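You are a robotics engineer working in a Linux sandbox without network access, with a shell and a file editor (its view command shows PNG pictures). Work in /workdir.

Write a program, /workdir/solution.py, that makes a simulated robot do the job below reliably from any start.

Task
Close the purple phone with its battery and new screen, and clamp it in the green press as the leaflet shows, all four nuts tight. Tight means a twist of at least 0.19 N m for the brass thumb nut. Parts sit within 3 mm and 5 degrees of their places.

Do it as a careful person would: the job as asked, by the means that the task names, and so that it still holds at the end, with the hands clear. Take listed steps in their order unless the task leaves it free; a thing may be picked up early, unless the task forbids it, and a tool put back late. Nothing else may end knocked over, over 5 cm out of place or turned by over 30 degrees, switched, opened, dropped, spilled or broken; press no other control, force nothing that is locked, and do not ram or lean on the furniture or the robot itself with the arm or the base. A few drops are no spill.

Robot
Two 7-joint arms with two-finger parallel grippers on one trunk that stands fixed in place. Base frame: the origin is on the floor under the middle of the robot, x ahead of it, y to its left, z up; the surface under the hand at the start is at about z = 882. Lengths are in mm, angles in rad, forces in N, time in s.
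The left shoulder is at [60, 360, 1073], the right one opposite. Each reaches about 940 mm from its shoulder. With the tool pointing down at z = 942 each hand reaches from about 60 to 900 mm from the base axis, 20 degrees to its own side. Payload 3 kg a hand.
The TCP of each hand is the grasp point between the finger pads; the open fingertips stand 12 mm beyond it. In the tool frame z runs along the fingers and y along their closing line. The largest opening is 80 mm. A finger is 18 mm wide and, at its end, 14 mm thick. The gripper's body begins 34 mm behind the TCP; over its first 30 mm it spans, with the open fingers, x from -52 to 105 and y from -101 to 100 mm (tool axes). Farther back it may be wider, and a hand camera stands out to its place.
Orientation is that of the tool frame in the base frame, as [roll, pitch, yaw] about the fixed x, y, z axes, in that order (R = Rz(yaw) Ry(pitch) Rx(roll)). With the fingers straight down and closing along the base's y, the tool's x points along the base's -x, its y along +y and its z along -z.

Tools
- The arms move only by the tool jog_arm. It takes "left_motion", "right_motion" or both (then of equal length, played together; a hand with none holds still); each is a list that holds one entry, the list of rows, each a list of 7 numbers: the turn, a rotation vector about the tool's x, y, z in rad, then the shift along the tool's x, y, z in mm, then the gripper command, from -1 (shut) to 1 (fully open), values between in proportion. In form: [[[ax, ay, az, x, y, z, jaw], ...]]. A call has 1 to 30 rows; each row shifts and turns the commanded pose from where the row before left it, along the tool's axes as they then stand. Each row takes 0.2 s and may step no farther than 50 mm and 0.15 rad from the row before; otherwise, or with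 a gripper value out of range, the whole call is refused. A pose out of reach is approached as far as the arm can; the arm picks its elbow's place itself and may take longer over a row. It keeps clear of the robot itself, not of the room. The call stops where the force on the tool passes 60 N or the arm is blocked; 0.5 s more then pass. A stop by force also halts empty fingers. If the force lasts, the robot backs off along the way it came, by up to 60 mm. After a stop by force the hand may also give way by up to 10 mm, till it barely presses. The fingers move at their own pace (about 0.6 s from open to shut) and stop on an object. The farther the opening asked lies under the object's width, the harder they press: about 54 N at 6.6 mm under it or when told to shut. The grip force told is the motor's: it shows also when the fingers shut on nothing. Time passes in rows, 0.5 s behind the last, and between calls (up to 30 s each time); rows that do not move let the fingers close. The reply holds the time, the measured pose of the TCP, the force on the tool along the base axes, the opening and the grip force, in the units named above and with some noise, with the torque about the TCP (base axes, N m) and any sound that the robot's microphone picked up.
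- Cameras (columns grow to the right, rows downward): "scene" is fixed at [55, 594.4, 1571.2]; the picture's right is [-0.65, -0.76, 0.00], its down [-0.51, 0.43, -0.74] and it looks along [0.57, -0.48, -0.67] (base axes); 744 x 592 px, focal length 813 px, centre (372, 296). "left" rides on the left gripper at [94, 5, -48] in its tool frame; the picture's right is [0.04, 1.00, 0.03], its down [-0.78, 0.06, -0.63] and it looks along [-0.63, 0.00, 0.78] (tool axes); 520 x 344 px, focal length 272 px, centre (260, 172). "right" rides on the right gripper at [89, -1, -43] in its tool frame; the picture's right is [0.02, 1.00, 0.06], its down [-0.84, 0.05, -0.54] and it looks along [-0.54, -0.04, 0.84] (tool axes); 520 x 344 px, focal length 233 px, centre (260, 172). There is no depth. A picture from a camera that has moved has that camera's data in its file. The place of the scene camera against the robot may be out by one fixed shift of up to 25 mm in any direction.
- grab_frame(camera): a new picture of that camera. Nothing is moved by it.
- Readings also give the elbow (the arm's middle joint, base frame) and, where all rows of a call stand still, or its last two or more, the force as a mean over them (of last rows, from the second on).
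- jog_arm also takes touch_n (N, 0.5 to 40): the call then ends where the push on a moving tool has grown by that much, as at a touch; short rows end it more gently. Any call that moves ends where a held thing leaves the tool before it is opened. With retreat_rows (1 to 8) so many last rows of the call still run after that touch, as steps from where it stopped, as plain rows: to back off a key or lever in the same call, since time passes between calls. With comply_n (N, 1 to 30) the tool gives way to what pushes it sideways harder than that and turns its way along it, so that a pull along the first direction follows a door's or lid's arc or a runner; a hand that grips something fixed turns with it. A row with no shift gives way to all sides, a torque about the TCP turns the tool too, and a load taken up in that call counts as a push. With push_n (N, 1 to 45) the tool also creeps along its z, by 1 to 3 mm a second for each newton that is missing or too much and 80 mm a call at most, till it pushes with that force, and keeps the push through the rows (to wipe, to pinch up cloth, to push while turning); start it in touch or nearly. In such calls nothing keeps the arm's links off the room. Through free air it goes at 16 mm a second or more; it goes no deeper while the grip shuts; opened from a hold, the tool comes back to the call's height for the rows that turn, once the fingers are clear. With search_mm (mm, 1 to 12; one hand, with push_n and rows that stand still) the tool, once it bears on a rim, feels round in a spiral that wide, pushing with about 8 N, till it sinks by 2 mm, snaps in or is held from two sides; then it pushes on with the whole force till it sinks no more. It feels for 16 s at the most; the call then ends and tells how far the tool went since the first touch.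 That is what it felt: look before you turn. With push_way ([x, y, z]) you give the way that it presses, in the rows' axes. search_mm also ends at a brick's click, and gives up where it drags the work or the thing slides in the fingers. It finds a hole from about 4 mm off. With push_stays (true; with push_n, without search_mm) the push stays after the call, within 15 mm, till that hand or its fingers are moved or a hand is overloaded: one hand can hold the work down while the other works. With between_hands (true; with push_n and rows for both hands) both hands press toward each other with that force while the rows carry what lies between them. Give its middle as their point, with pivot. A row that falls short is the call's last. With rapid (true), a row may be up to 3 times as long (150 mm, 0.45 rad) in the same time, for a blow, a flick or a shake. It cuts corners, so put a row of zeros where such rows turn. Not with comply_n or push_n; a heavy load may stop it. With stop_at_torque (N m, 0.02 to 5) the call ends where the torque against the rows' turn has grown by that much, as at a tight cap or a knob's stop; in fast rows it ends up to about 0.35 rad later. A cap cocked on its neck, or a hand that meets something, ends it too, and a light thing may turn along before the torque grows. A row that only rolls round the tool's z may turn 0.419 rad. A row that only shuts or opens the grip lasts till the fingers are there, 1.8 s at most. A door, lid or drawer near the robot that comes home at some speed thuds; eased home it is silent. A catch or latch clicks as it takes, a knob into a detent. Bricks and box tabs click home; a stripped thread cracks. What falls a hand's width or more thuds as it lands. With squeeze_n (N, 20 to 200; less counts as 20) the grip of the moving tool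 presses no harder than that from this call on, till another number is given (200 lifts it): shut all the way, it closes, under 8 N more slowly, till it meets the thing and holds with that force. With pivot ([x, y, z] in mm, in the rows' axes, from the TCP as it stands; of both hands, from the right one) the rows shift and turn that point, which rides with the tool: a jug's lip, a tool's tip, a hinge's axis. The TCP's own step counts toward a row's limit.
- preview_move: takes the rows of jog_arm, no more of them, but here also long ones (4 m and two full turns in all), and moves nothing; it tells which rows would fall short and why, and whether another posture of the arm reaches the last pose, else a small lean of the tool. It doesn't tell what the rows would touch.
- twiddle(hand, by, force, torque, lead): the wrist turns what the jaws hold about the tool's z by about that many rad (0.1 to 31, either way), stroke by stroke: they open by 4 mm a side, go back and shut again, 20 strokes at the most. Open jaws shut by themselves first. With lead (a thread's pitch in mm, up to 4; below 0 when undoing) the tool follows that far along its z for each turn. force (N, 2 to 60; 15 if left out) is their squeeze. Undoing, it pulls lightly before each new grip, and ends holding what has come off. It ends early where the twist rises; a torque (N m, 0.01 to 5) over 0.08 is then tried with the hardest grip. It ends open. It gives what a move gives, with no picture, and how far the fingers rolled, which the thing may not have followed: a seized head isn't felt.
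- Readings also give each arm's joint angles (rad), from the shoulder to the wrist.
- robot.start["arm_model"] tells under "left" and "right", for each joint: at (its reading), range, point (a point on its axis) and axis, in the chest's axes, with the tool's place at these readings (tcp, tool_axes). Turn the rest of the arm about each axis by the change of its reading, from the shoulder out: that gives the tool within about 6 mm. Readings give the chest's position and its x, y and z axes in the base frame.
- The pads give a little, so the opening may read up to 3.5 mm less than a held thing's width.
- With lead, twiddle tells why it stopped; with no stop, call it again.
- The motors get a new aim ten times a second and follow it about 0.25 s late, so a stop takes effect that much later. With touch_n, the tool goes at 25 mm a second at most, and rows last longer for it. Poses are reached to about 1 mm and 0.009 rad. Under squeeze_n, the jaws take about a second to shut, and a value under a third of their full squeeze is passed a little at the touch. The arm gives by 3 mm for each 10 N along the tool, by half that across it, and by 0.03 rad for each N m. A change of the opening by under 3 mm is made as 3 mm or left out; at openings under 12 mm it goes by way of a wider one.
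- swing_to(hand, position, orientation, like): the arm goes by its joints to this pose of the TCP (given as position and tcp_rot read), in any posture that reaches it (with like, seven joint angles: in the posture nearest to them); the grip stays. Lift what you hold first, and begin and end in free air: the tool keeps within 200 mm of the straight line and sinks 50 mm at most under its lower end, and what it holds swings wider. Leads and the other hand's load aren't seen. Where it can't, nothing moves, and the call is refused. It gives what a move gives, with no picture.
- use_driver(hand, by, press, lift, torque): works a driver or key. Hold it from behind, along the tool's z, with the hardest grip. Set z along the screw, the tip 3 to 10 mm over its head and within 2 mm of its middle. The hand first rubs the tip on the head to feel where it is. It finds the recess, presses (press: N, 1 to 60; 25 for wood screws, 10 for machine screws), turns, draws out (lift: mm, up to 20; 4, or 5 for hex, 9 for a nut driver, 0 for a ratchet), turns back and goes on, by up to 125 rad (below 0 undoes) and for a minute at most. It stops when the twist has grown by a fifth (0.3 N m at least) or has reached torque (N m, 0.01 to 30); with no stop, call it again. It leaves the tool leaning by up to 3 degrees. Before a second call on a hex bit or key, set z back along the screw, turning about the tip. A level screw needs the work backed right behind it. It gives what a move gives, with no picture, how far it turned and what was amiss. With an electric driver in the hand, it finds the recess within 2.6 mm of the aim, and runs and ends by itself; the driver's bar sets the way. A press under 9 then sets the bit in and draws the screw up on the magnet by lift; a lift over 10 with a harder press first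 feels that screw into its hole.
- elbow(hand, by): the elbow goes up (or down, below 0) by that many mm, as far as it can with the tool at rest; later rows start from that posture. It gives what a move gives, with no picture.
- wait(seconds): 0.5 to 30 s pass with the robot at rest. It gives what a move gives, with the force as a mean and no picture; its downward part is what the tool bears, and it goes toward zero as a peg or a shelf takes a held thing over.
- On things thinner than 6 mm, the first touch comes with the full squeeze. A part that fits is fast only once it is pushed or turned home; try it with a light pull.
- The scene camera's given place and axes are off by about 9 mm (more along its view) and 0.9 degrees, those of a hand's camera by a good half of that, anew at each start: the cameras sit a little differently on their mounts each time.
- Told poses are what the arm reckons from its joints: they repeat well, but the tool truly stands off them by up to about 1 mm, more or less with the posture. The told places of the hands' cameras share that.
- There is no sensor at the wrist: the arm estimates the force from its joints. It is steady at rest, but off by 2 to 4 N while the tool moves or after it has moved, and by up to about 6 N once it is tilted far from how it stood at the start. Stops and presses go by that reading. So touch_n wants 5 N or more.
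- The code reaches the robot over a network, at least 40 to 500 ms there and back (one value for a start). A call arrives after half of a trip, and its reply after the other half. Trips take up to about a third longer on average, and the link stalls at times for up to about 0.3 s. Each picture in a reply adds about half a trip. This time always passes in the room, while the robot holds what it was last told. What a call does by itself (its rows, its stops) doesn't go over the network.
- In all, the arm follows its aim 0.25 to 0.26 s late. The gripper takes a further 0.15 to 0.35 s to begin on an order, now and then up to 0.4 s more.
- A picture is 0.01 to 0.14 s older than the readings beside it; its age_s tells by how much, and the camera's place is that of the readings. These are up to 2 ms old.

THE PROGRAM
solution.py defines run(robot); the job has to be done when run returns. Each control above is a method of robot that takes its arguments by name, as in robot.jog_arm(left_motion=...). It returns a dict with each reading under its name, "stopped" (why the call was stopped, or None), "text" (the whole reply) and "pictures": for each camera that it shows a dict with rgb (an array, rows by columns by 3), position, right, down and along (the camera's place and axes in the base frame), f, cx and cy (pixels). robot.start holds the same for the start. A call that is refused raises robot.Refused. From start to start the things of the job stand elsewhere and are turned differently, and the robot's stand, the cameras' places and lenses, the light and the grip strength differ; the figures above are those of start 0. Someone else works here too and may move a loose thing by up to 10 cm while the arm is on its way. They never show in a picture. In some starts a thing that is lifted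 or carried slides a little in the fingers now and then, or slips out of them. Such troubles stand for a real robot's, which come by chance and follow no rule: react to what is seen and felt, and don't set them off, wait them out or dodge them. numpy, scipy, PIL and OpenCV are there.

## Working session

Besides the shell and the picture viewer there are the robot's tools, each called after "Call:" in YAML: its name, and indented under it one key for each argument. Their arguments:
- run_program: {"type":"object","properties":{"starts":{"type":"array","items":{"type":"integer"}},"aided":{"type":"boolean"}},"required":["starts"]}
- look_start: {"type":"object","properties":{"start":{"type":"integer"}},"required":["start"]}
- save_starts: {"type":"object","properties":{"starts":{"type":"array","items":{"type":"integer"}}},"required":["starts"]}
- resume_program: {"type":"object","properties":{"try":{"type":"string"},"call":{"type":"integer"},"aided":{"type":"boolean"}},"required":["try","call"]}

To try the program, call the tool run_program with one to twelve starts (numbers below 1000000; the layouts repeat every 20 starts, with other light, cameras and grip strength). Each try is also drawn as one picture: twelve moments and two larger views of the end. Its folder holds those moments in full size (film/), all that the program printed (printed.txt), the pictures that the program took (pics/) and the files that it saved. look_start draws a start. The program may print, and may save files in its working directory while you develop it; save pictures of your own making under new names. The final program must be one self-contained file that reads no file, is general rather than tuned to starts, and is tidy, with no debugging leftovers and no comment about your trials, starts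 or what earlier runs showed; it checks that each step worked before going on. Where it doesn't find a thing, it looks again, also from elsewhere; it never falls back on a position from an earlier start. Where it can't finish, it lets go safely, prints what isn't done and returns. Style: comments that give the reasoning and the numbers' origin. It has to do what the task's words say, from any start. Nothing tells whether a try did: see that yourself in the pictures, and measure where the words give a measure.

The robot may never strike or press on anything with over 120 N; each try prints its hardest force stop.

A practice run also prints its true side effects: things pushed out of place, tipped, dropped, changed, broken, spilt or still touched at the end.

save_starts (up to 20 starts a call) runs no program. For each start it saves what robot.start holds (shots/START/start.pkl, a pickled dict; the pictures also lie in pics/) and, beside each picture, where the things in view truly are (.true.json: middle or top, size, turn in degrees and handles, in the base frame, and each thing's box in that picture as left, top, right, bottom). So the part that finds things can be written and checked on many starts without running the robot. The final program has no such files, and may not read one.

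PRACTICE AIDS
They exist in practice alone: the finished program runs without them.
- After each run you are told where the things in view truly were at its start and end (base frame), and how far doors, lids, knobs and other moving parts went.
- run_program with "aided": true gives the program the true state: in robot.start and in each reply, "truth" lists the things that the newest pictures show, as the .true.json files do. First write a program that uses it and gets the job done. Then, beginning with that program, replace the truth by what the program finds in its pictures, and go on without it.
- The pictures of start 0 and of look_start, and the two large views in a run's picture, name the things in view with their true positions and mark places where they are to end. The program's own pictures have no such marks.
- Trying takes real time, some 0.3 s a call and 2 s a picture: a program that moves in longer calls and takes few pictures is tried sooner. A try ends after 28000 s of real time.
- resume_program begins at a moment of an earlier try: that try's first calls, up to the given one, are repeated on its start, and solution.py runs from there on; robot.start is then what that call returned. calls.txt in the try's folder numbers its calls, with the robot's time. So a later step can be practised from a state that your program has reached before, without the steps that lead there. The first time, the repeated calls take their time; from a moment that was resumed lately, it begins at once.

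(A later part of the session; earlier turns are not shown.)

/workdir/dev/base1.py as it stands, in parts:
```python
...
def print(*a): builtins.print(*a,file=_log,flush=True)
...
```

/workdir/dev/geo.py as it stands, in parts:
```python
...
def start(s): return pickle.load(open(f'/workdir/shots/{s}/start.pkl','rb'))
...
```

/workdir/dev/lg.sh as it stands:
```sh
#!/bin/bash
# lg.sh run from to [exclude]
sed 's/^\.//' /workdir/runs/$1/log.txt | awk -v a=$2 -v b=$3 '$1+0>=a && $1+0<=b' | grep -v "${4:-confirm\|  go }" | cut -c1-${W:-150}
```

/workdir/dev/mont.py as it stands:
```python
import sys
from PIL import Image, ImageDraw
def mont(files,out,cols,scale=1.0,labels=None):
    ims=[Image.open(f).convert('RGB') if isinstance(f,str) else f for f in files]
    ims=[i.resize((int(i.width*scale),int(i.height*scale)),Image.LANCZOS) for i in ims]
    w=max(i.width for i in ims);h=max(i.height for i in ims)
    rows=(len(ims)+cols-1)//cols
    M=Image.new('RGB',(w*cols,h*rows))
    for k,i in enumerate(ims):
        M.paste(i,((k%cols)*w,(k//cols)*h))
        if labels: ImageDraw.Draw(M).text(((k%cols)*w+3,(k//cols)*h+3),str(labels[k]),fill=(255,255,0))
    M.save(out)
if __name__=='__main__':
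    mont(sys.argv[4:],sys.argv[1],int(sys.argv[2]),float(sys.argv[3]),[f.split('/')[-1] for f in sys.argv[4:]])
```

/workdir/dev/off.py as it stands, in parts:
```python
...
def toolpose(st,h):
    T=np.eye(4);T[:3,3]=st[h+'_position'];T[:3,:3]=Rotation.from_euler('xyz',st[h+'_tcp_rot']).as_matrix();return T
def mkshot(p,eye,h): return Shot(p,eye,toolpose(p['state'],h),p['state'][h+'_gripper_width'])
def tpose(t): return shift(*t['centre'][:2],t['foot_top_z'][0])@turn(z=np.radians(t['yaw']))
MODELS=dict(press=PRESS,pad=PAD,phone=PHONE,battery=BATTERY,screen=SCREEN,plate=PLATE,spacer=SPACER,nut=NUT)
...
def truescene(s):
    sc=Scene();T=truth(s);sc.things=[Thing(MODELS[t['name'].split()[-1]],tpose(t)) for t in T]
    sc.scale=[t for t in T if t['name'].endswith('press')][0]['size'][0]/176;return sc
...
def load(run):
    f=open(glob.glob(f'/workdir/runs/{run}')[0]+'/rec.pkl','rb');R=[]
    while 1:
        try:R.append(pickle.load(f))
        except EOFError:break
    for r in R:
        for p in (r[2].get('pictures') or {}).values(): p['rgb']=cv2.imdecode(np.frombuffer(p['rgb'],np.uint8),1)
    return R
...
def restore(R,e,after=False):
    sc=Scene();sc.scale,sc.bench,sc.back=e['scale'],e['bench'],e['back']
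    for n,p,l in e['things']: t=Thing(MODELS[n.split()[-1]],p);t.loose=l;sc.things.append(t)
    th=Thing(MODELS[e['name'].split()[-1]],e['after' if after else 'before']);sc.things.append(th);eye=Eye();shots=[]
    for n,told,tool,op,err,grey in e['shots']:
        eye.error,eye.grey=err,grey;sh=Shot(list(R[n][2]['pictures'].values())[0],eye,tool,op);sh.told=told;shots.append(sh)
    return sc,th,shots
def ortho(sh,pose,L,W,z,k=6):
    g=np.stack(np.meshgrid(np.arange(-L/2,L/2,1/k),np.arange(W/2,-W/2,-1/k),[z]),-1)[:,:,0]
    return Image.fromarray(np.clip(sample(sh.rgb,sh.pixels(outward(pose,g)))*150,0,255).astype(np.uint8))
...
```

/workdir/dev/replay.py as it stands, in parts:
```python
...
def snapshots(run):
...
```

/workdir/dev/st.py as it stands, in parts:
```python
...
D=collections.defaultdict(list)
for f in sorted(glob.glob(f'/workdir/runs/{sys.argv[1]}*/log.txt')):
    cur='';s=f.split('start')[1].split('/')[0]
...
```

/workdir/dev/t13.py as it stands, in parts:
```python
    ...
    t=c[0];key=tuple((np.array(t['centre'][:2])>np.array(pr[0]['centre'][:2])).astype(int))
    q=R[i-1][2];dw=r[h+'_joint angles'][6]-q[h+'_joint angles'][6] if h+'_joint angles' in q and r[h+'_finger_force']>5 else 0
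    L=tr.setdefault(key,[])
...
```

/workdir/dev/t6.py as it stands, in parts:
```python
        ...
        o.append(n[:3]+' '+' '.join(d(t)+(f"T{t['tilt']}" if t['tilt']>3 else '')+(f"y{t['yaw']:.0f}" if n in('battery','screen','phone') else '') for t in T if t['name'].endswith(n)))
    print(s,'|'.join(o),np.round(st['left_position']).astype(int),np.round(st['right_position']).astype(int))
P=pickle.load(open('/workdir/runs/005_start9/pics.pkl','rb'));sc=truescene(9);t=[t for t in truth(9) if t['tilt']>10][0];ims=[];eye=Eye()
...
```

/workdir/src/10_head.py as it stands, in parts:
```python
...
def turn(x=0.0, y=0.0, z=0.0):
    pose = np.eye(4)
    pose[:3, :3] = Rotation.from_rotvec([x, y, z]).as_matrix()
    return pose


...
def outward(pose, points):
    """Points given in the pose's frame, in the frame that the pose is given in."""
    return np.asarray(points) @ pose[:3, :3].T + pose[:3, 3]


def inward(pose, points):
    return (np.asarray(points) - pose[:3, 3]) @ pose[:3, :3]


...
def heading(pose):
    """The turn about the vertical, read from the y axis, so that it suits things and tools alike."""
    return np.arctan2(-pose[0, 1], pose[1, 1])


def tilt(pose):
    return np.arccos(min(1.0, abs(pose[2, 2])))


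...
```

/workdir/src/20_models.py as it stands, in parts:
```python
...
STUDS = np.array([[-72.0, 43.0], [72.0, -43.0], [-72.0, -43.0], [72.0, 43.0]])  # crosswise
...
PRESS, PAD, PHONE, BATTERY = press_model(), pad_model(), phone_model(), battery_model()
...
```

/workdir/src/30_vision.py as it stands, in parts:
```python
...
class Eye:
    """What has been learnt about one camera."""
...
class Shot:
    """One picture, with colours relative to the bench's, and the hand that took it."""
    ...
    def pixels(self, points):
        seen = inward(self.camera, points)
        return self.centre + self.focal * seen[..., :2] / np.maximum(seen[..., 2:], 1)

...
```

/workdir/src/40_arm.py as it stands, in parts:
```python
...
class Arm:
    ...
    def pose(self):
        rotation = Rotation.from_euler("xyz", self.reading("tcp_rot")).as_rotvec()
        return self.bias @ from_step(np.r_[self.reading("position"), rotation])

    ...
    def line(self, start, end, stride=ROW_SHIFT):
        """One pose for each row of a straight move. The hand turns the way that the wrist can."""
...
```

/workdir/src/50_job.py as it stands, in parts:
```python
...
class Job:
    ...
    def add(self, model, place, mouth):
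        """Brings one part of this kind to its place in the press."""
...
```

```bash
cd /workdir/dev && cat > ev.py <<'E'
"""true disturbances: slides in the hand, and things that moved away from any hand"""
from off import *
for d in sorted(glob.glob(f'/workdir/runs/{sys.argv[1]}*')):
    f=open(d+'/rec.pkl','rb');i=-1;ref={};out=[];last=None
    while 1:
        try:n,k,r=pickle.load(f)
        except EOFError:break
        i+=1
        if not r.get('truth') or 'left_position' not in r: continue
        T=[t for t in r['truth'] if 'yaw' in t]
        for h in('left','right'):
            P=toolpose(r,h)
            if r[h+'_finger_force']>8 and r[h+'_gripper_width']>5:
                c=[t for t in T if np.linalg.norm(inward(P,t['centre'])-[0,0,8])<25 and t['name'].split()[-1] in MODELS and not t['name'].endswith('press')]
                if h in ref: c=[t for t in c if t['name']==ref[h][0]]
                if c:
                    t=min(c,key=lambda t:np.linalg.norm(inward(P,t['centre'])-[0,0,8]));v=np.r_[inward(P,t['centre']),t['tilt']-np.degrees(tilt(P))]
                    if h in ref and (np.abs(v-ref[h][1])>[1.9,1.9,1.9,3]).any() and not(t['name'].endswith('nut') and abs(np.array(k.get(h+'_motion',[[[0]*7]])[0])[:,2].sum())>.5 and abs(np.array(k[h+'_motion'][0])[:,3:5]).sum()<5): out.append(f'{i} SLIDE {t["name"].split()[-1]} {v-ref[h][1]}');ref.pop(h)
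                    ref.setdefault(h,(t['name'],v))
            else: ref.pop(h,None)
        if last:
            for t in T:
                same=[u for u in last if u['name']==t['name']];now=[u for u in T if u['name']==t['name']]
                if same and len(same)==len(now) and min(np.linalg.norm(np.subtract(u['centre'],t['centre'])) for u in same)>4 and all(np.linalg.norm(np.subtract(r[h+'_position'],t['centre']))>30 for h in('left','right')):
                    u=[u for u in same if min(np.linalg.norm(np.subtract(u['centre'],w['centre'])) for w in now)>4]
                    if u and np.linalg.norm(np.subtract(t['centre'],u[0]['centre']))<130: out.append(f'{i} MOVED {t["name"].split()[-1]} {u[0]["centre"]} by {np.subtract(t["centre"],u[0]["centre"])} yaw {t["yaw"]-u[0]["yaw"]} tilt {t["tilt"]}')
        last=T
    print(d.split('/')[-1],'; '.join(out[:5]))
E
python ev.py 013; ./lg.sh 013_start119 119 127 "  go "
```

```text
013_start101 54 SLIDE pad [-0.26 -0.5  -7.29  0.77]; 208 SLIDE nut [2.01 0.85 0.   0.08]; 214 SLIDE nut [-0.84  0.32 -0.6  -4.7 ]; 262 SLIDE nut [-1.62  1.63 -0.39 -4.86]; 310 SLIDE nut [-0.07  1.31 -0.93 -7.97]
013_start102 55 SLIDE pad [-0.35  0.2  -6.3   0.23]
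013_start103 170 MOVED nut [640.0, 156.0, 901.0] by [ 40. -64.   0.] yaw 1.0 tilt 0; 172 MOVED nut [680.0, 92.0, 901.0] by [ 10. -16.   0.] yaw -3.0 tilt 0
013_start104 98 MOVED screen [421.0, 22.0, 899.0] by [ -1.   1. -10.] yaw 0.0 tilt 0; 325 SLIDE nut [ 2.24  0.44  0.28 -0.19]; 371 SLIDE nut [-1.06  0.33  0.31  3.17]; 373 SLIDE nut [-0.5  -0.35  0.29 -4.73]; 410 MOVED spacer [317.0, 80.0, 921.0] by [-2.  4.  0.] yaw -1.0 tilt 0
013_start105 200 MOVED nut [484.0, 216.0, 900.0] by [37. 47.  0.] yaw -4.0 tilt 0; 202 MOVED nut [521.0, 263.0, 900.0] by [20. 24.  0.] yaw 1.0 tilt 0
013_start108 
013_start109 164 SLIDE spacer [ 0.49  0.43 -1.51  9.81]; 167 SLIDE spacer [  0.16  -0.15   0.36 -18.38]; 178 SLIDE spacer [-0.24  0.85  2.4  -0.06]; 182 SLIDE spacer [ 0.6   0.08 -0.39  3.44]; 185 SLIDE spacer [-0.05  0.22 -0.7   5.24]
013_start111 209 SLIDE nut [-0.83 -0.75 -4.6   1.49]; 233 MOVED nut [376.0, 92.0, 930.0] by [ -9.  38. -37.] yaw -231.0 tilt 90; 235 MOVED press [435.0, 76.0, 909.0] by [ 0. -5.  0.] yaw 3.0 tilt 0; 235 MOVED pad [434.0, 76.0, 897.0] by [ 0. -5.  0.] yaw 3.0 tilt 0; 235 MOVED plate [434.0, 76.0, 932.0] by [ 0. -5. -1.] yaw 3.0 tilt 0
013_start113 262 SLIDE nut [ 0.78 -0.75 -2.19  1.45]; 266 MOVED nut [469.0, 18.0, 938.0] by [-20. -40. -47.] yaw -267.0 tilt 153; 314 SLIDE nut [-4.3  -0.12 -2.68 -0.19]; 363 SLIDE nut [-0.35 -0.74 -2.3   1.47]; 368 MOVED nut [449.0, 102.0, 930.0] by [-7.  7.  0.] yaw 12.0 tilt 90
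013_start116 302 MOVED nut [512.0, 254.0, 896.0] by [-33. -64.   0.] yaw 22.0 tilt 0; 319 SLIDE nut [-0.46 -0.28  0.84 -5.8 ]; 418 SLIDE nut [0.16 0.93 2.25 0.05]
013_start118 83 SLIDE battery [-1.06  2.24  0.4  -0.22]
013_start119 
119 172   inspect 1.00 [0.99 1.00] [-0.0 0.1 -0.0 2.3 4.5 -4.3] TRUE 425 247 907 h3 t0
119 172 ADD pressure plate
122 179   confirm pressure plate False 0.40 0.86 1.00 <643.4 184.3 875.9 h105.0 t0.0>
122 179   confirm spacer True 0.95 0.80 1.00 <641.8 365.6 879.9 h-0.0 t0.0>
122 179   confirm pressure plate True 0.95 0.95 1.00 <634.7 177.4 888.6 h104.9 t0.1>
122 179 TROUBLE the pressure plate is not where it was
124 184 ADD pressure plate
126 186   confirm pressure plate True 0.83 0.94 1.00 <634.5 177.3 888.3 h104.9 t0.1>
126 186   grasp <634.5 177.3 911.2 h-75.1 t0.1> clear 39.41 room 11.76
```

```bash
cd /workdir/dev && X="confirm\|  go \|STOP"; ./lg.sh 013_start101 50 58 "$X"; ./lg.sh 013_start109 140 179 "$X"; ./lg.sh 013_start118 79 86 "$X"; python - <<'E'
from off import *
R=load('013_start101')
for i in (52,53,54,55,56): print(i,R[i][2]['right_position'],[(t['centre'],t['size'],t['foot_top_z'],t['tilt']) for t in R[i][2]['truth'] if t['name'].endswith('pad')])
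E
```

```text
51 73   held 0.78 [-0.8 -0.3 -0.0 -0.6 17.0 -7.5] 58.00 TRUE 400 92 967 h3 t0
51 73   press 0.84 [0.0 -0.1 -0.0 0.0 -0.0 0.6]
53 75   held 0.79 [0.0 0.6 -0.0 -0.5 -5.2 3.1] 58.00 TRUE 399 92 913 h3 t1
53 75   press 0.87 [-0.1 -0.2 0.0 -0.0 0.0 -0.4]
53 75   off [0.5 -0.1 -0.7 0.9 -4.5 -6.5]
54 79   down 0.43 [-0.3 0.5 -0.4 3.0 0.5 -4.5] [-0.2 -1.6 6.8] 58.00
57 82   inspect 0.95 [0.93 1.00] [0.3 -0.3 0.4 1.0 12.4 0.3] TRUE 399 92 890 h3 t0
57 82 ADD phone
141 223   lies <613.1 109.3 886.9 h-0.0 t0.0> TRUE 613 109 886 h37 t0
142 226   short 0.24 [-0.2 -0.2 -0.2 -3.6 -2.1 0.4] [-0.8 0.6 1.0]
143 228   gripped 18.60 19.32 15.90
146 232   held 0.70 [-0.4 -0.2 -0.0 0.1 -4.2 0.0] 18.60 TRUE 398 178 973 h83 t0
146 232   press 0.78 [0.3 -0.2 0.0 -0.1 0.0 0.9]
148 234   held 0.72 [0.4 -0.1 0.0 -0.0 0.2 0.0] 18.60 TRUE 398 177 944 h84 t0
148 234   press 0.77 [-0.0 -0.1 0.0 -0.1 0.0 1.2]
148 234   off [0.2 -0.3 -0.4 0.1 0.1 -0.2]
149 238   down 0.06 [-0.6 0.0 -0.1 1.1 0.1 -2.2] [-1.7 -0.9 4.1] 18.60
152 240   inspect 0.90 [0.68 0.78] [1.2 -0.2 -0.3 5.8 3.4 -0.0] TRUE 399 177 925 h84 t0
152 240 ADD spacer
154 243   grasp <688.4 61.6 899.7 h-10.0 t0.0> clear 24.21 room 17.30
156 245   lies <688.5 61.7 885.8 h0.0 t0.0> TRUE 687 61 886 h21 t0
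157 248   short 0.21 [-0.5 -0.2 -0.2 0.4 -2.1 -1.9] [-0.2 -1.0 0.1]
158 250   gripped 18.30 19.32 16.60
161 254   held 0.72 [0.7 -0.7 0.0 0.2 1.1 0.0] 18.00 TRUE 512 64 975 h17 t1
161 254   press 0.65 [0.0 -0.3 0.0 -0.1 0.0 0.3]
163 255   held 0.78 [0.8 0.1 0.0 -0.0 -3.7 -0.0] 18.00 TRUE 513 64 946 h17 t0
163 255   press 0.84 [0.0 -0.2 0.0 -0.1 0.0 0.4]
163 255   off [-1.8 -0.4 -0.1 -4.0 -0.6 -1.0]
164 258   down 12.14 [-0.0 -0.2 -12.1 -1.0 -0.6 1.0] [-1.4 -1.4 0.5] 17.70
166 259   slid? 0.50 0.74
166 259   held 0.50 [-2.0 0.3 1.7 -0.3 -170.4 0.0] 17.70 TRUE 511 64 944 h8 t10
166 259   press 0.90 [0.0 -0.2 0.0 -0.1 0.0 1.0]
166 259   off [4.4 0.2 -1.7 -0.9 -170.9 2.6]
167 263   down 2.01 [-0.3 -0.1 -2.1 0.3 2.1 0.1] [-2.1 -0.7 1.8] 17.70
170 266   inspect 0.77 [0.75 0.79] [0.2 -0.1 -0.7 -9.8 1.4 -0.0] TRUE 514 64 925 h8 t0
170 266 ADD spacer
172 268   grasp <660.4 187.7 898.9 h-10.0 t0.0> clear 8.33 room 69.50
174 270   lies <660.2 188.1 886.1 h0.0 t0.0> TRUE 659 188 886 h-75 t0
175 274   short 0.09 [0.8 -0.3 -0.1 -1.6 0.0 0.1] [0.0 0.4 -0.5]
176 275   gripped 17.70 19.32 16.10
179 280   slid? 0.39 0.44
179 280   held 0.39 [-3.0 -0.0 -0.0 -0.0 -12.8 -0.0] 17.40 TRUE 378 97 972 h-81 t1
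179 280   press 0.85 [-0.1 -0.0 0.0 -0.1 0.0 -0.7]
79 124   gripped 45.60 46.36 20.00
82 131   held 0.87 [-0.3 -0.3 0.0 -0.7 2.1 -4.6] 45.60 TRUE 369 278 976 h13 t0
82 131   press 0.90 [0.2 -0.0 0.0 -0.0 0.0 -0.7]
84 133   held 0.89 [0.4 0.2 -0.0 -0.2 1.7 2.0] 45.60 TRUE 370 279 916 h13 t0
84 133   press 0.89 [0.1 -0.0 0.0 -0.1 0.0 -0.9]
84 133   off [0.4 0.2 -0.2 -4.8 -3.1 -1.7]
85 135   down 0.20 [-0.0 -0.2 -0.2 1.4 -0.2 -1.7] [-0.9 0.8 6.0] 45.60
52 [398.0, 92.3, 928.9] [([400.0, 92.0, 918.0], [130.0, 58.0, 6.0], [913.0, 923.0], 1), ([629.0, -194.0, 891.0], [130.0, 58.0, 6.0], [888.0, 893.0], 0)]Traceback (most recent call last):
  File "<stdin>", line 3, in <module>
KeyError: 'right_position'
```

```bash
cd /workdir/dev && cat > t16.py <<'E'
from off import *
for d in sorted(glob.glob(f'/workdir/runs/{sys.argv[1]}*')):
    run=d.split('/')[-1];f=open(d+'/rec.pkl','rb');R=[]
    while 1:
        try:R.append(pickle.load(f))
        except EOFError:break
    out=[]
    for l in open(d+'/log.txt'):
        w=l.split()
        if w[2]=='ADD':cur=w[-1]
        if w[2]=='gripped' and cur!='pad':
            i=int(w[0]);h='left' if 'left_motion' in R[i][1] else 'right';V=[]
            for j in(i,i+1,i+2,i+4):
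                r=R[j][2]
                if h+'_position' not in r:continue
                P=toolpose(r,h);t=min([t for t in r['truth'] if t['name'].endswith(cur)],key=lambda t:np.linalg.norm(inward(P,t['centre'])))
                c=np.array(t['centre']);c[2]=(c[2]+sum(t['foot_top_z']))/3;V.append(inward(P,c))
            V=np.array(V)-V[0]
            out.append(cur[:2]+':'+','.join('%.0f/%.1f'%(v[0],v[2]) for v in V[2:]))
    print(run[-3:],' '.join(out))
E
python t16.py 013
```

```text
101 ph:0/-0.5,-0/-0.6 ba:-1/-0.1,-1/0.1 sc:-0/0.2,-0/-0.0 pl:1/-0.2,1/0.0 sp:0/-0.1,0/0.3 sp:-1/0.4,-1/0.8 sp:0/0.4,1/0.7 sp:-0/0.4,-0/0.5 nu:2/0.0,2/0.6 nu:0/0.8,0/0.5 nu:1/0.4,1/0.5 nu:1/-0.2,1/0.2
102 ph:0/-0.0,1/0.0
103 ph:0/0.2,0/-0.1 ba:0/-0.1,-0/-0.1 sc:-0/0.1,-0/0.3 pl:-1/0.0,-1/0.2 sp:0/0.2,1/-0.1 sp:-1/0.2,0/0.3 sp:-1/-0.1,0/-0.3 sp:1/0.4,1/0.5 nu:0/0.4,-0/0.4
104 ph:0/0.1,0/-0.4 ba:-0/0.2,-1/-0.5 sc:-7/79.6,-7/79.7 sc:0/0.4,-0/0.4 pl:0/0.2,1/0.1 sp:-0/0.5,-0/0.3 sp:0/0.2,0/0.3 sp:0/0.3,0/0.0 sp:1/0.6,1/0.6 nu:-0/0.5,-0/0.3 nu:-1/-0.2 nu:1/0.3,1/0.2 nu:-1/0.3,-1/0.3
105 ph:-1/-0.5,-1/-0.4 ba:0/-0.4,-0/-0.4 sc:-0/-0.1,-0/0.1 pl:0/0.3,-0/0.3 sp:0/-0.1,1/-0.6 sp:0/-0.6,0/-0.7 sp:0/-0.3,0/-0.1 sp:-0/-0.2,0/0.2 nu:-1/-0.4,-1/-0.6 nu:0/-0.1,-0/-0.5
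108 ph:0/0.4,-1/0.2 ba:-0/0.2,-1/-0.3 sc:-0/0.2,-0/0.4 pl:1/-0.1,0/0.0
109 ph:0/0.2,-1/0.3 ba:-0/0.1,0/0.4 sc:-1/0.3,-0/-0.0 pl:0/0.1,1/0.4 sp:1/-0.6,0/-0.1 sp:-1/-0.5,0/-1.0 sp:-0/2.7,-0/2.4
111 ph:0/0.7,0/0.1 ba:-1/-0.7,-0/-0.2 sc:-0/0.1,0/0.1 pl:0/0.1,-0/-0.5 sp:0/-0.0,0/-0.1 sp:-0/0.2,-0/0.1 sp:-0/-0.0,0/-0.1 sp:-0/0.1,1/-0.0 nu:-0/-0.0,1/-0.5 nu:-1/0.3,-1/0.4 nu:-1/-0.3 nu:-0/-0.2,-0/-0.1
113 ph:-0/0.4,0/0.5 ba:1/-0.8,0/-0.4 sc:1/-0.1,1/0.4 pl:0/-0.2,-0/-0.5 sp:1/0.0,-0/-0.1 sp:-0/-0.0,0/0.3 sp:-0/-0.6,1/-0.5 sp:-0/-0.3,0/-0.1 nu:1/-0.1,1/-0.7 nu:1/-0.9,1/-0.1 nu:-1/-0.2,-0/-0.0 nu:-1/-0.6,-1/-0.4
116 ph:0/0.0,0/-0.1 ba:0/-0.1,0/-0.1 sc:-1/-0.3,-1/0.3 pl:-0/0.2,-0/0.2 sp:0/-0.7,-0/-0.1 sp:0/-0.7,0/-0.3 sp:-0/-0.6,1/-0.9 sp:0/0.3,0/-0.3 nu:-0/-0.4,0/0.2 nu:0/-0.5,0/-0.1 nu:-0/-0.2,-0/-0.1 nu:-0/-0.3,-0/-0.1
118 ph:-1/-0.1,-0/-0.2 ba:-1/0.4,-1/0.1 sc:-1/0.2,0/0.1 pl:1/-0.2,1/0.2 sp:0/-0.1,0/0.2
119 ph:0/0.4,-0/0.4 ba:-0/-0.8,0/-0.3 sc:1/-0.3,-0/-0.1 pl:-0/0.5,-1/0.6 sp:-0/0.3,-0/0.1
```

```bash
cd /workdir/dev && cat > t17.py <<'E'
from off import *
for s,idx in((105,(211,213,215,216,221,223,240,245,247)),(118,(141,143,145,146)),(116,(215,216,221,223,240))):
    R=load(f'013_start{s}')
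    for i in idx:
        r=R[i][2]
        if 'left_position' in r: print(s,i,r['left_position'],'t%.1f h%.0f'%(np.degrees(tilt(toolpose(r,'left'))),np.degrees(heading(toolpose(r,'left')))),r['left_joint angles'],r['left_elbow'],r['left_ft_force'],[l[:330] for l in r['text'].split('chest axes')[1].split('\n')[1:] if 'as was asked' not in l])
E
python t17.py; ./lg.sh 013_start105 215 236 "confirm\|STOP"
```

```text
105 211 [281.9, 230.3, 995.8] t0.3 h65 [-0.394, -1.4, 0.942, 2.948, 0.92, 1.515, 0.904] [-193.9, 182.0, 1175.0] [3.0, 1.1, 0.1] []
105 213 [280.9, 229.2, 967.6] t0.5 h66 [-0.358, -1.377, 1.033, 2.993, 1.007, 1.447, 0.922] [-197.9, 187.9, 1175.2] [1.8, 1.1, 1.9] []
105 215 [280.5, 230.0, 961.1] t0.2 h65 [-0.358, -1.375, 1.054, 3.005, 1.035, 1.44, 0.904] [-198.2, 186.9, 1173.8] [-0.7, 2.5, 5.4] []
105 216 [280.9, 230.0, 960.0] t0.2 h154 [-0.15, -1.101, 0.855, 3.035, 0.815, 1.176, -3.651] [-185.1, 260.1, 1263.9] [-1.5, 5.9, 7.7] []
105 221 [283.0, 227.4, 961.7] t0.8 h92 [-0.494, -1.569, 1.143, 2.964, 1.136, 1.648, 1.274] [-182.9, 144.0, 1108.0] [2.0, 0.8, 0.9] []
105 223 [280.8, 229.7, 960.0] t1.4 h149 [-0.045, -0.991, 0.731, 3.039, 0.675, 1.091, -3.639] [-168.0, 294.0, 1297.1] [-10.0, 8.6, 0.9] []
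105 240 [284.9, 228.1, 960.5] t2.7 h137 [0.171, -0.84, 0.461, 3.039, 0.394, 0.974, -3.639] [-130.0, 355.1, 1339.1] [-5.2, 12.0, 4.8] []
105 245 [283.5, 228.5, 958.5] t2.7 h-161 [-0.045, -0.944, 0.721, 3.023, 0.639, 1.073, -2.744] [-157.1, 295.9, 1307.9] [-4.6, 11.5, 4.1] []
105 247 [286.9, 225.3, 995.3] t2.4 h-161 [-0.061, -1.014, 0.658, 2.958, 0.576, 1.194, -2.737] [-170.1, 295.0, 1294.9] [3.1, -0.2, 0.7] []
118 141 [286.4, 300.5, 989.1] t0.3 h13 [-0.536, -1.421, 0.876, 3.03, 0.864, 1.489, -0.222] [-168.9, 149.8, 1172.0] [0.4, 0.2, 0.3] []
118 143 [285.9, 300.8, 964.1] t0.2 h13 [-0.714, -1.717, 1.114, 3.035, 1.129, 1.759, -0.389] [-132.0, 95.9, 1063.1] [-0.3, -0.1, 1.0] []
118 145 [287.9, 300.5, 956.1] t0.4 h13 [-0.728, -1.723, 1.157, 3.033, 1.168, 1.768, -0.4] [-127.0, 93.1, 1057.9] [-0.7, 0.2, 0.8] []
118 146 [288.0, 300.7, 977.6] t0.4 h13 [-0.735, -1.67, 1.052, 3.005, 1.061, 1.738, -0.389] [-128.1, 93.0, 1082.1] [0.1, 0.1, -1.1] []
116 215 [259.6, 173.9, 958.5] t0.8 h53 [-0.105, -1.171, 1.018, 2.971, 0.949, 1.262, 0.984] [-205.2, 262.1, 1236.0] [1.4, -0.1, 2.8] []
116 216 [260.3, 174.0, 957.2] t0.9 h125 [0.375, -0.803, 0.489, 3.033, 0.426, 0.902, -3.646] [-119.2, 389.0, 1344.9] [4.4, 6.3, 5.7] []
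116 221 [259.6, 173.5, 958.4] t0.9 h36 [-0.257, -1.417, 1.14, 2.941, 1.105, 1.503, 0.548] [-218.0, 210.2, 1156.1] [1.8, 0.1, 0.4] []
116 223 [260.5, 173.8, 957.2] t0.8 h125 [0.374, -0.806, 0.489, 3.035, 0.431, 0.899, -3.651] [-119.0, 389.0, 1344.0] [2.5, 3.6, -0.6] []
116 240 [260.6, 172.3, 954.0] t0.8 h125 [0.379, -0.785, 0.487, 3.033, 0.426, 0.887, -3.646] [-114.0, 387.8, 1347.9] [1.3, 1.3, -0.1] []
215 313   down -0.67 [-0.0 0.1 0.7 3.8 -0.0 3.4] [-0.7 2.5 5.4] 25.20
216 317   stroke 5.02 0.75 False <280.9 230.0 960.0 h154.4 t0.2> [-1.5 5.9 7.7] -3.65 25.20 TRUE 281 230 945 h87 t0
217 318   pull 0.00 [1.9 2.2 -5.4]
223 330   stroke 5.48 1.59 False <280.8 229.7 960.0 h149.2 t1.4> [-10.0 8.6 0.9] -3.64 25.20 TRUE 282 229 944 h127 t0
228 341   stroke 5.65 2.47 False <282.2 229.1 959.5 h147.1 t1.4> [-7.6 8.0 2.7] -3.64 25.20 TRUE 282 229 943 h170 t0
234 353   stroke 5.40 3.30 False <282.5 228.6 958.8 h147.9 t1.9> [-1.7 3.0 4.4] -3.65 26.30 TRUE 282 229 942 h-132 t0
```

```bash
cd /workdir/dev && cat > t18.py <<'E'
from off import *
ims=[];lab=[]
for run in('012_start0','013_start104'):
    R=load(run);S=snapshots(run)
    picks=[e for e in S if e['who']=='pick' and e['name'] not in('nut','spacer')]
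    seen=set()
    for p in picks:
        if p['name'] in seen: continue
        seen.add(p['name']);best=None
        for e in S:
            if e['n']>p['n']+8 and len(e['shots'])==1 and e['who'] in('confirm','inspect'):
                n,told,tool,op,err,grey=e['shots'][0];cam=told@err;v=inward(cam,p['after'][:3,3]);sc_=v[2]*(1+3*max(abs(v[0]/v[2])/1.0,abs(v[1]/v[2]+.1)/.6)**2) if v[2]>0 else 1e9
                if best is None or sc_<best[0]: best=sc_,e
        sc,th,shots=restore(R,best[1]);im=ortho(shots[0],p['after']@np.diag([sc.scale]*3+[1]),190,125,0,1.5);d=ImageDraw.Draw(im)
        for x in range(-90,91,10):
            for y in range(-60,61,10): d.point(((x+95)*1.5,(62.5-y)*1.5),fill=(255,255,0) if x%50==0 or y%50==0 else (255,0,0))
        ims.append(im);lab.append(p['name'])
mont(ims,'/workdir/tmp/b.png',5,1,lab)
E
rm -f ../tmp/b.png; python t18.py; python - <<'E'
from off import *
for s in range(20):
    sc=truescene(s);p=[t for t in sc.things if t.model is PRESS][0]
    print(s,[int(np.linalg.norm(outward(p.pose,[x*sc.scale,y*sc.scale,0])[:2]-[60,360])) for x,y in STUDS[[0,2]]],end='; ')
E
```

```text
0 [370, 428]; 1 [350, 414]; 2 [480, 506]; 3 [391, 441]; 4 [317, 377]; 5 [255, 302]; 6 [348, 415]; 7 [342, 394]; 8 [373, 440]; 9 [384, 412]; 10 [308, 367]; 11 [391, 450]; 12 [337, 369]; 13 [369, 429]; 14 [325, 380]; 15 [447, 486]; 16 [272, 347]; 17 [398, 450]; 18 [233, 279]; 19 [301, 336]; 
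```

View /workdir/tmp/b.png

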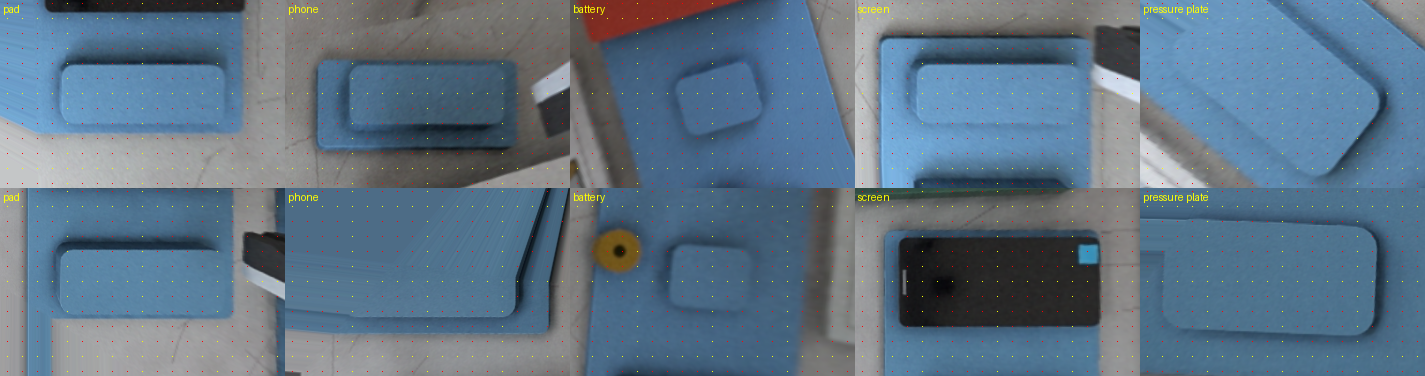

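```bash
cd /workdir/dev && python - <<'E'
from off import *
import re
for s in range(20):
    T={}
    for q in(s,s+20):
      for c in ['scene','left','right']:
        for t in json.load(open(f'/workdir/shots/{q}/pics/000_{c}.true.json'))['things']: T.setdefault(t['name'],t)
    m=T.get('press parts mat');l=T.get('screen press leaflet');b=T.get('ultrasonic cleaning bath')
    if s==0: print(l,m,b,list(T))
    pads=[t for t in truescene(s).things if t.model is PAD]
    if m and l:
        n=turn(z=np.radians(m['yaw']+90))[:3,0];d=np.subtract(l['centre'],m['centre'])
        print(s,m['size'],l['size'],l['tilt'],'behind edge %.0f up %.0f dyaw %.0f'%(d@n-min(m['size'][:2])/2,l['centre'][2]-m['foot_top_z'][0],l['yaw']-m['yaw']),'bath',[inward(tpose(b),p.pose[:3,3])[:2].round() for p in pads] if b else None)
E
```

```text
None None None ['green screen press', 'red press pad', 'open purple phone', 'pouch battery', 'replacement screen', 'pressure plate', 'nylon spacer', 'brass thumb nut', 'corroded circuit board', 'phone mat']
7 [533.0, 140.0, 12.0] [409.0, 188.0, 259.0] 0 behind edge 128 up 129 dyaw -3 bath None
```

```bash
cd /workdir/dev && rm -f ../tmp/b.png && python - <<'E'
from off import *
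st=pickle.load(open('/workdir/shots/7/start.pkl','rb'));T={}
for q in(7,27):
  for c in ['scene','left','right']:
    for t in json.load(open(f'/workdir/shots/{q}/pics/000_{c}.true.json'))['things']: T.setdefault(t['name'],t)
l=T['screen press leaflet'];sh=Shot(st['pictures']['scene'],Eye(),np.eye(4),80);im=Image.fromarray(np.asarray(st['pictures']['scene']['rgb']));d=ImageDraw.Draw(im)
P=tpose(l)@turn(z=np.pi/2)
for lean,col in((.3,'red'),(.4,'yellow'),(.5,'lime'),(.63,'blue')):
    x=-94+259*np.tan(lean);px=sh.pixels(outward(P,[[-94,204,0],[x,204,259],[x,-204,259],[-94,-204,0],[-94,204,0]]));d.line([tuple(p) for p in px],fill=col)
im.save('/workdir/tmp/b.png')
E
```

```text
(no output)
```

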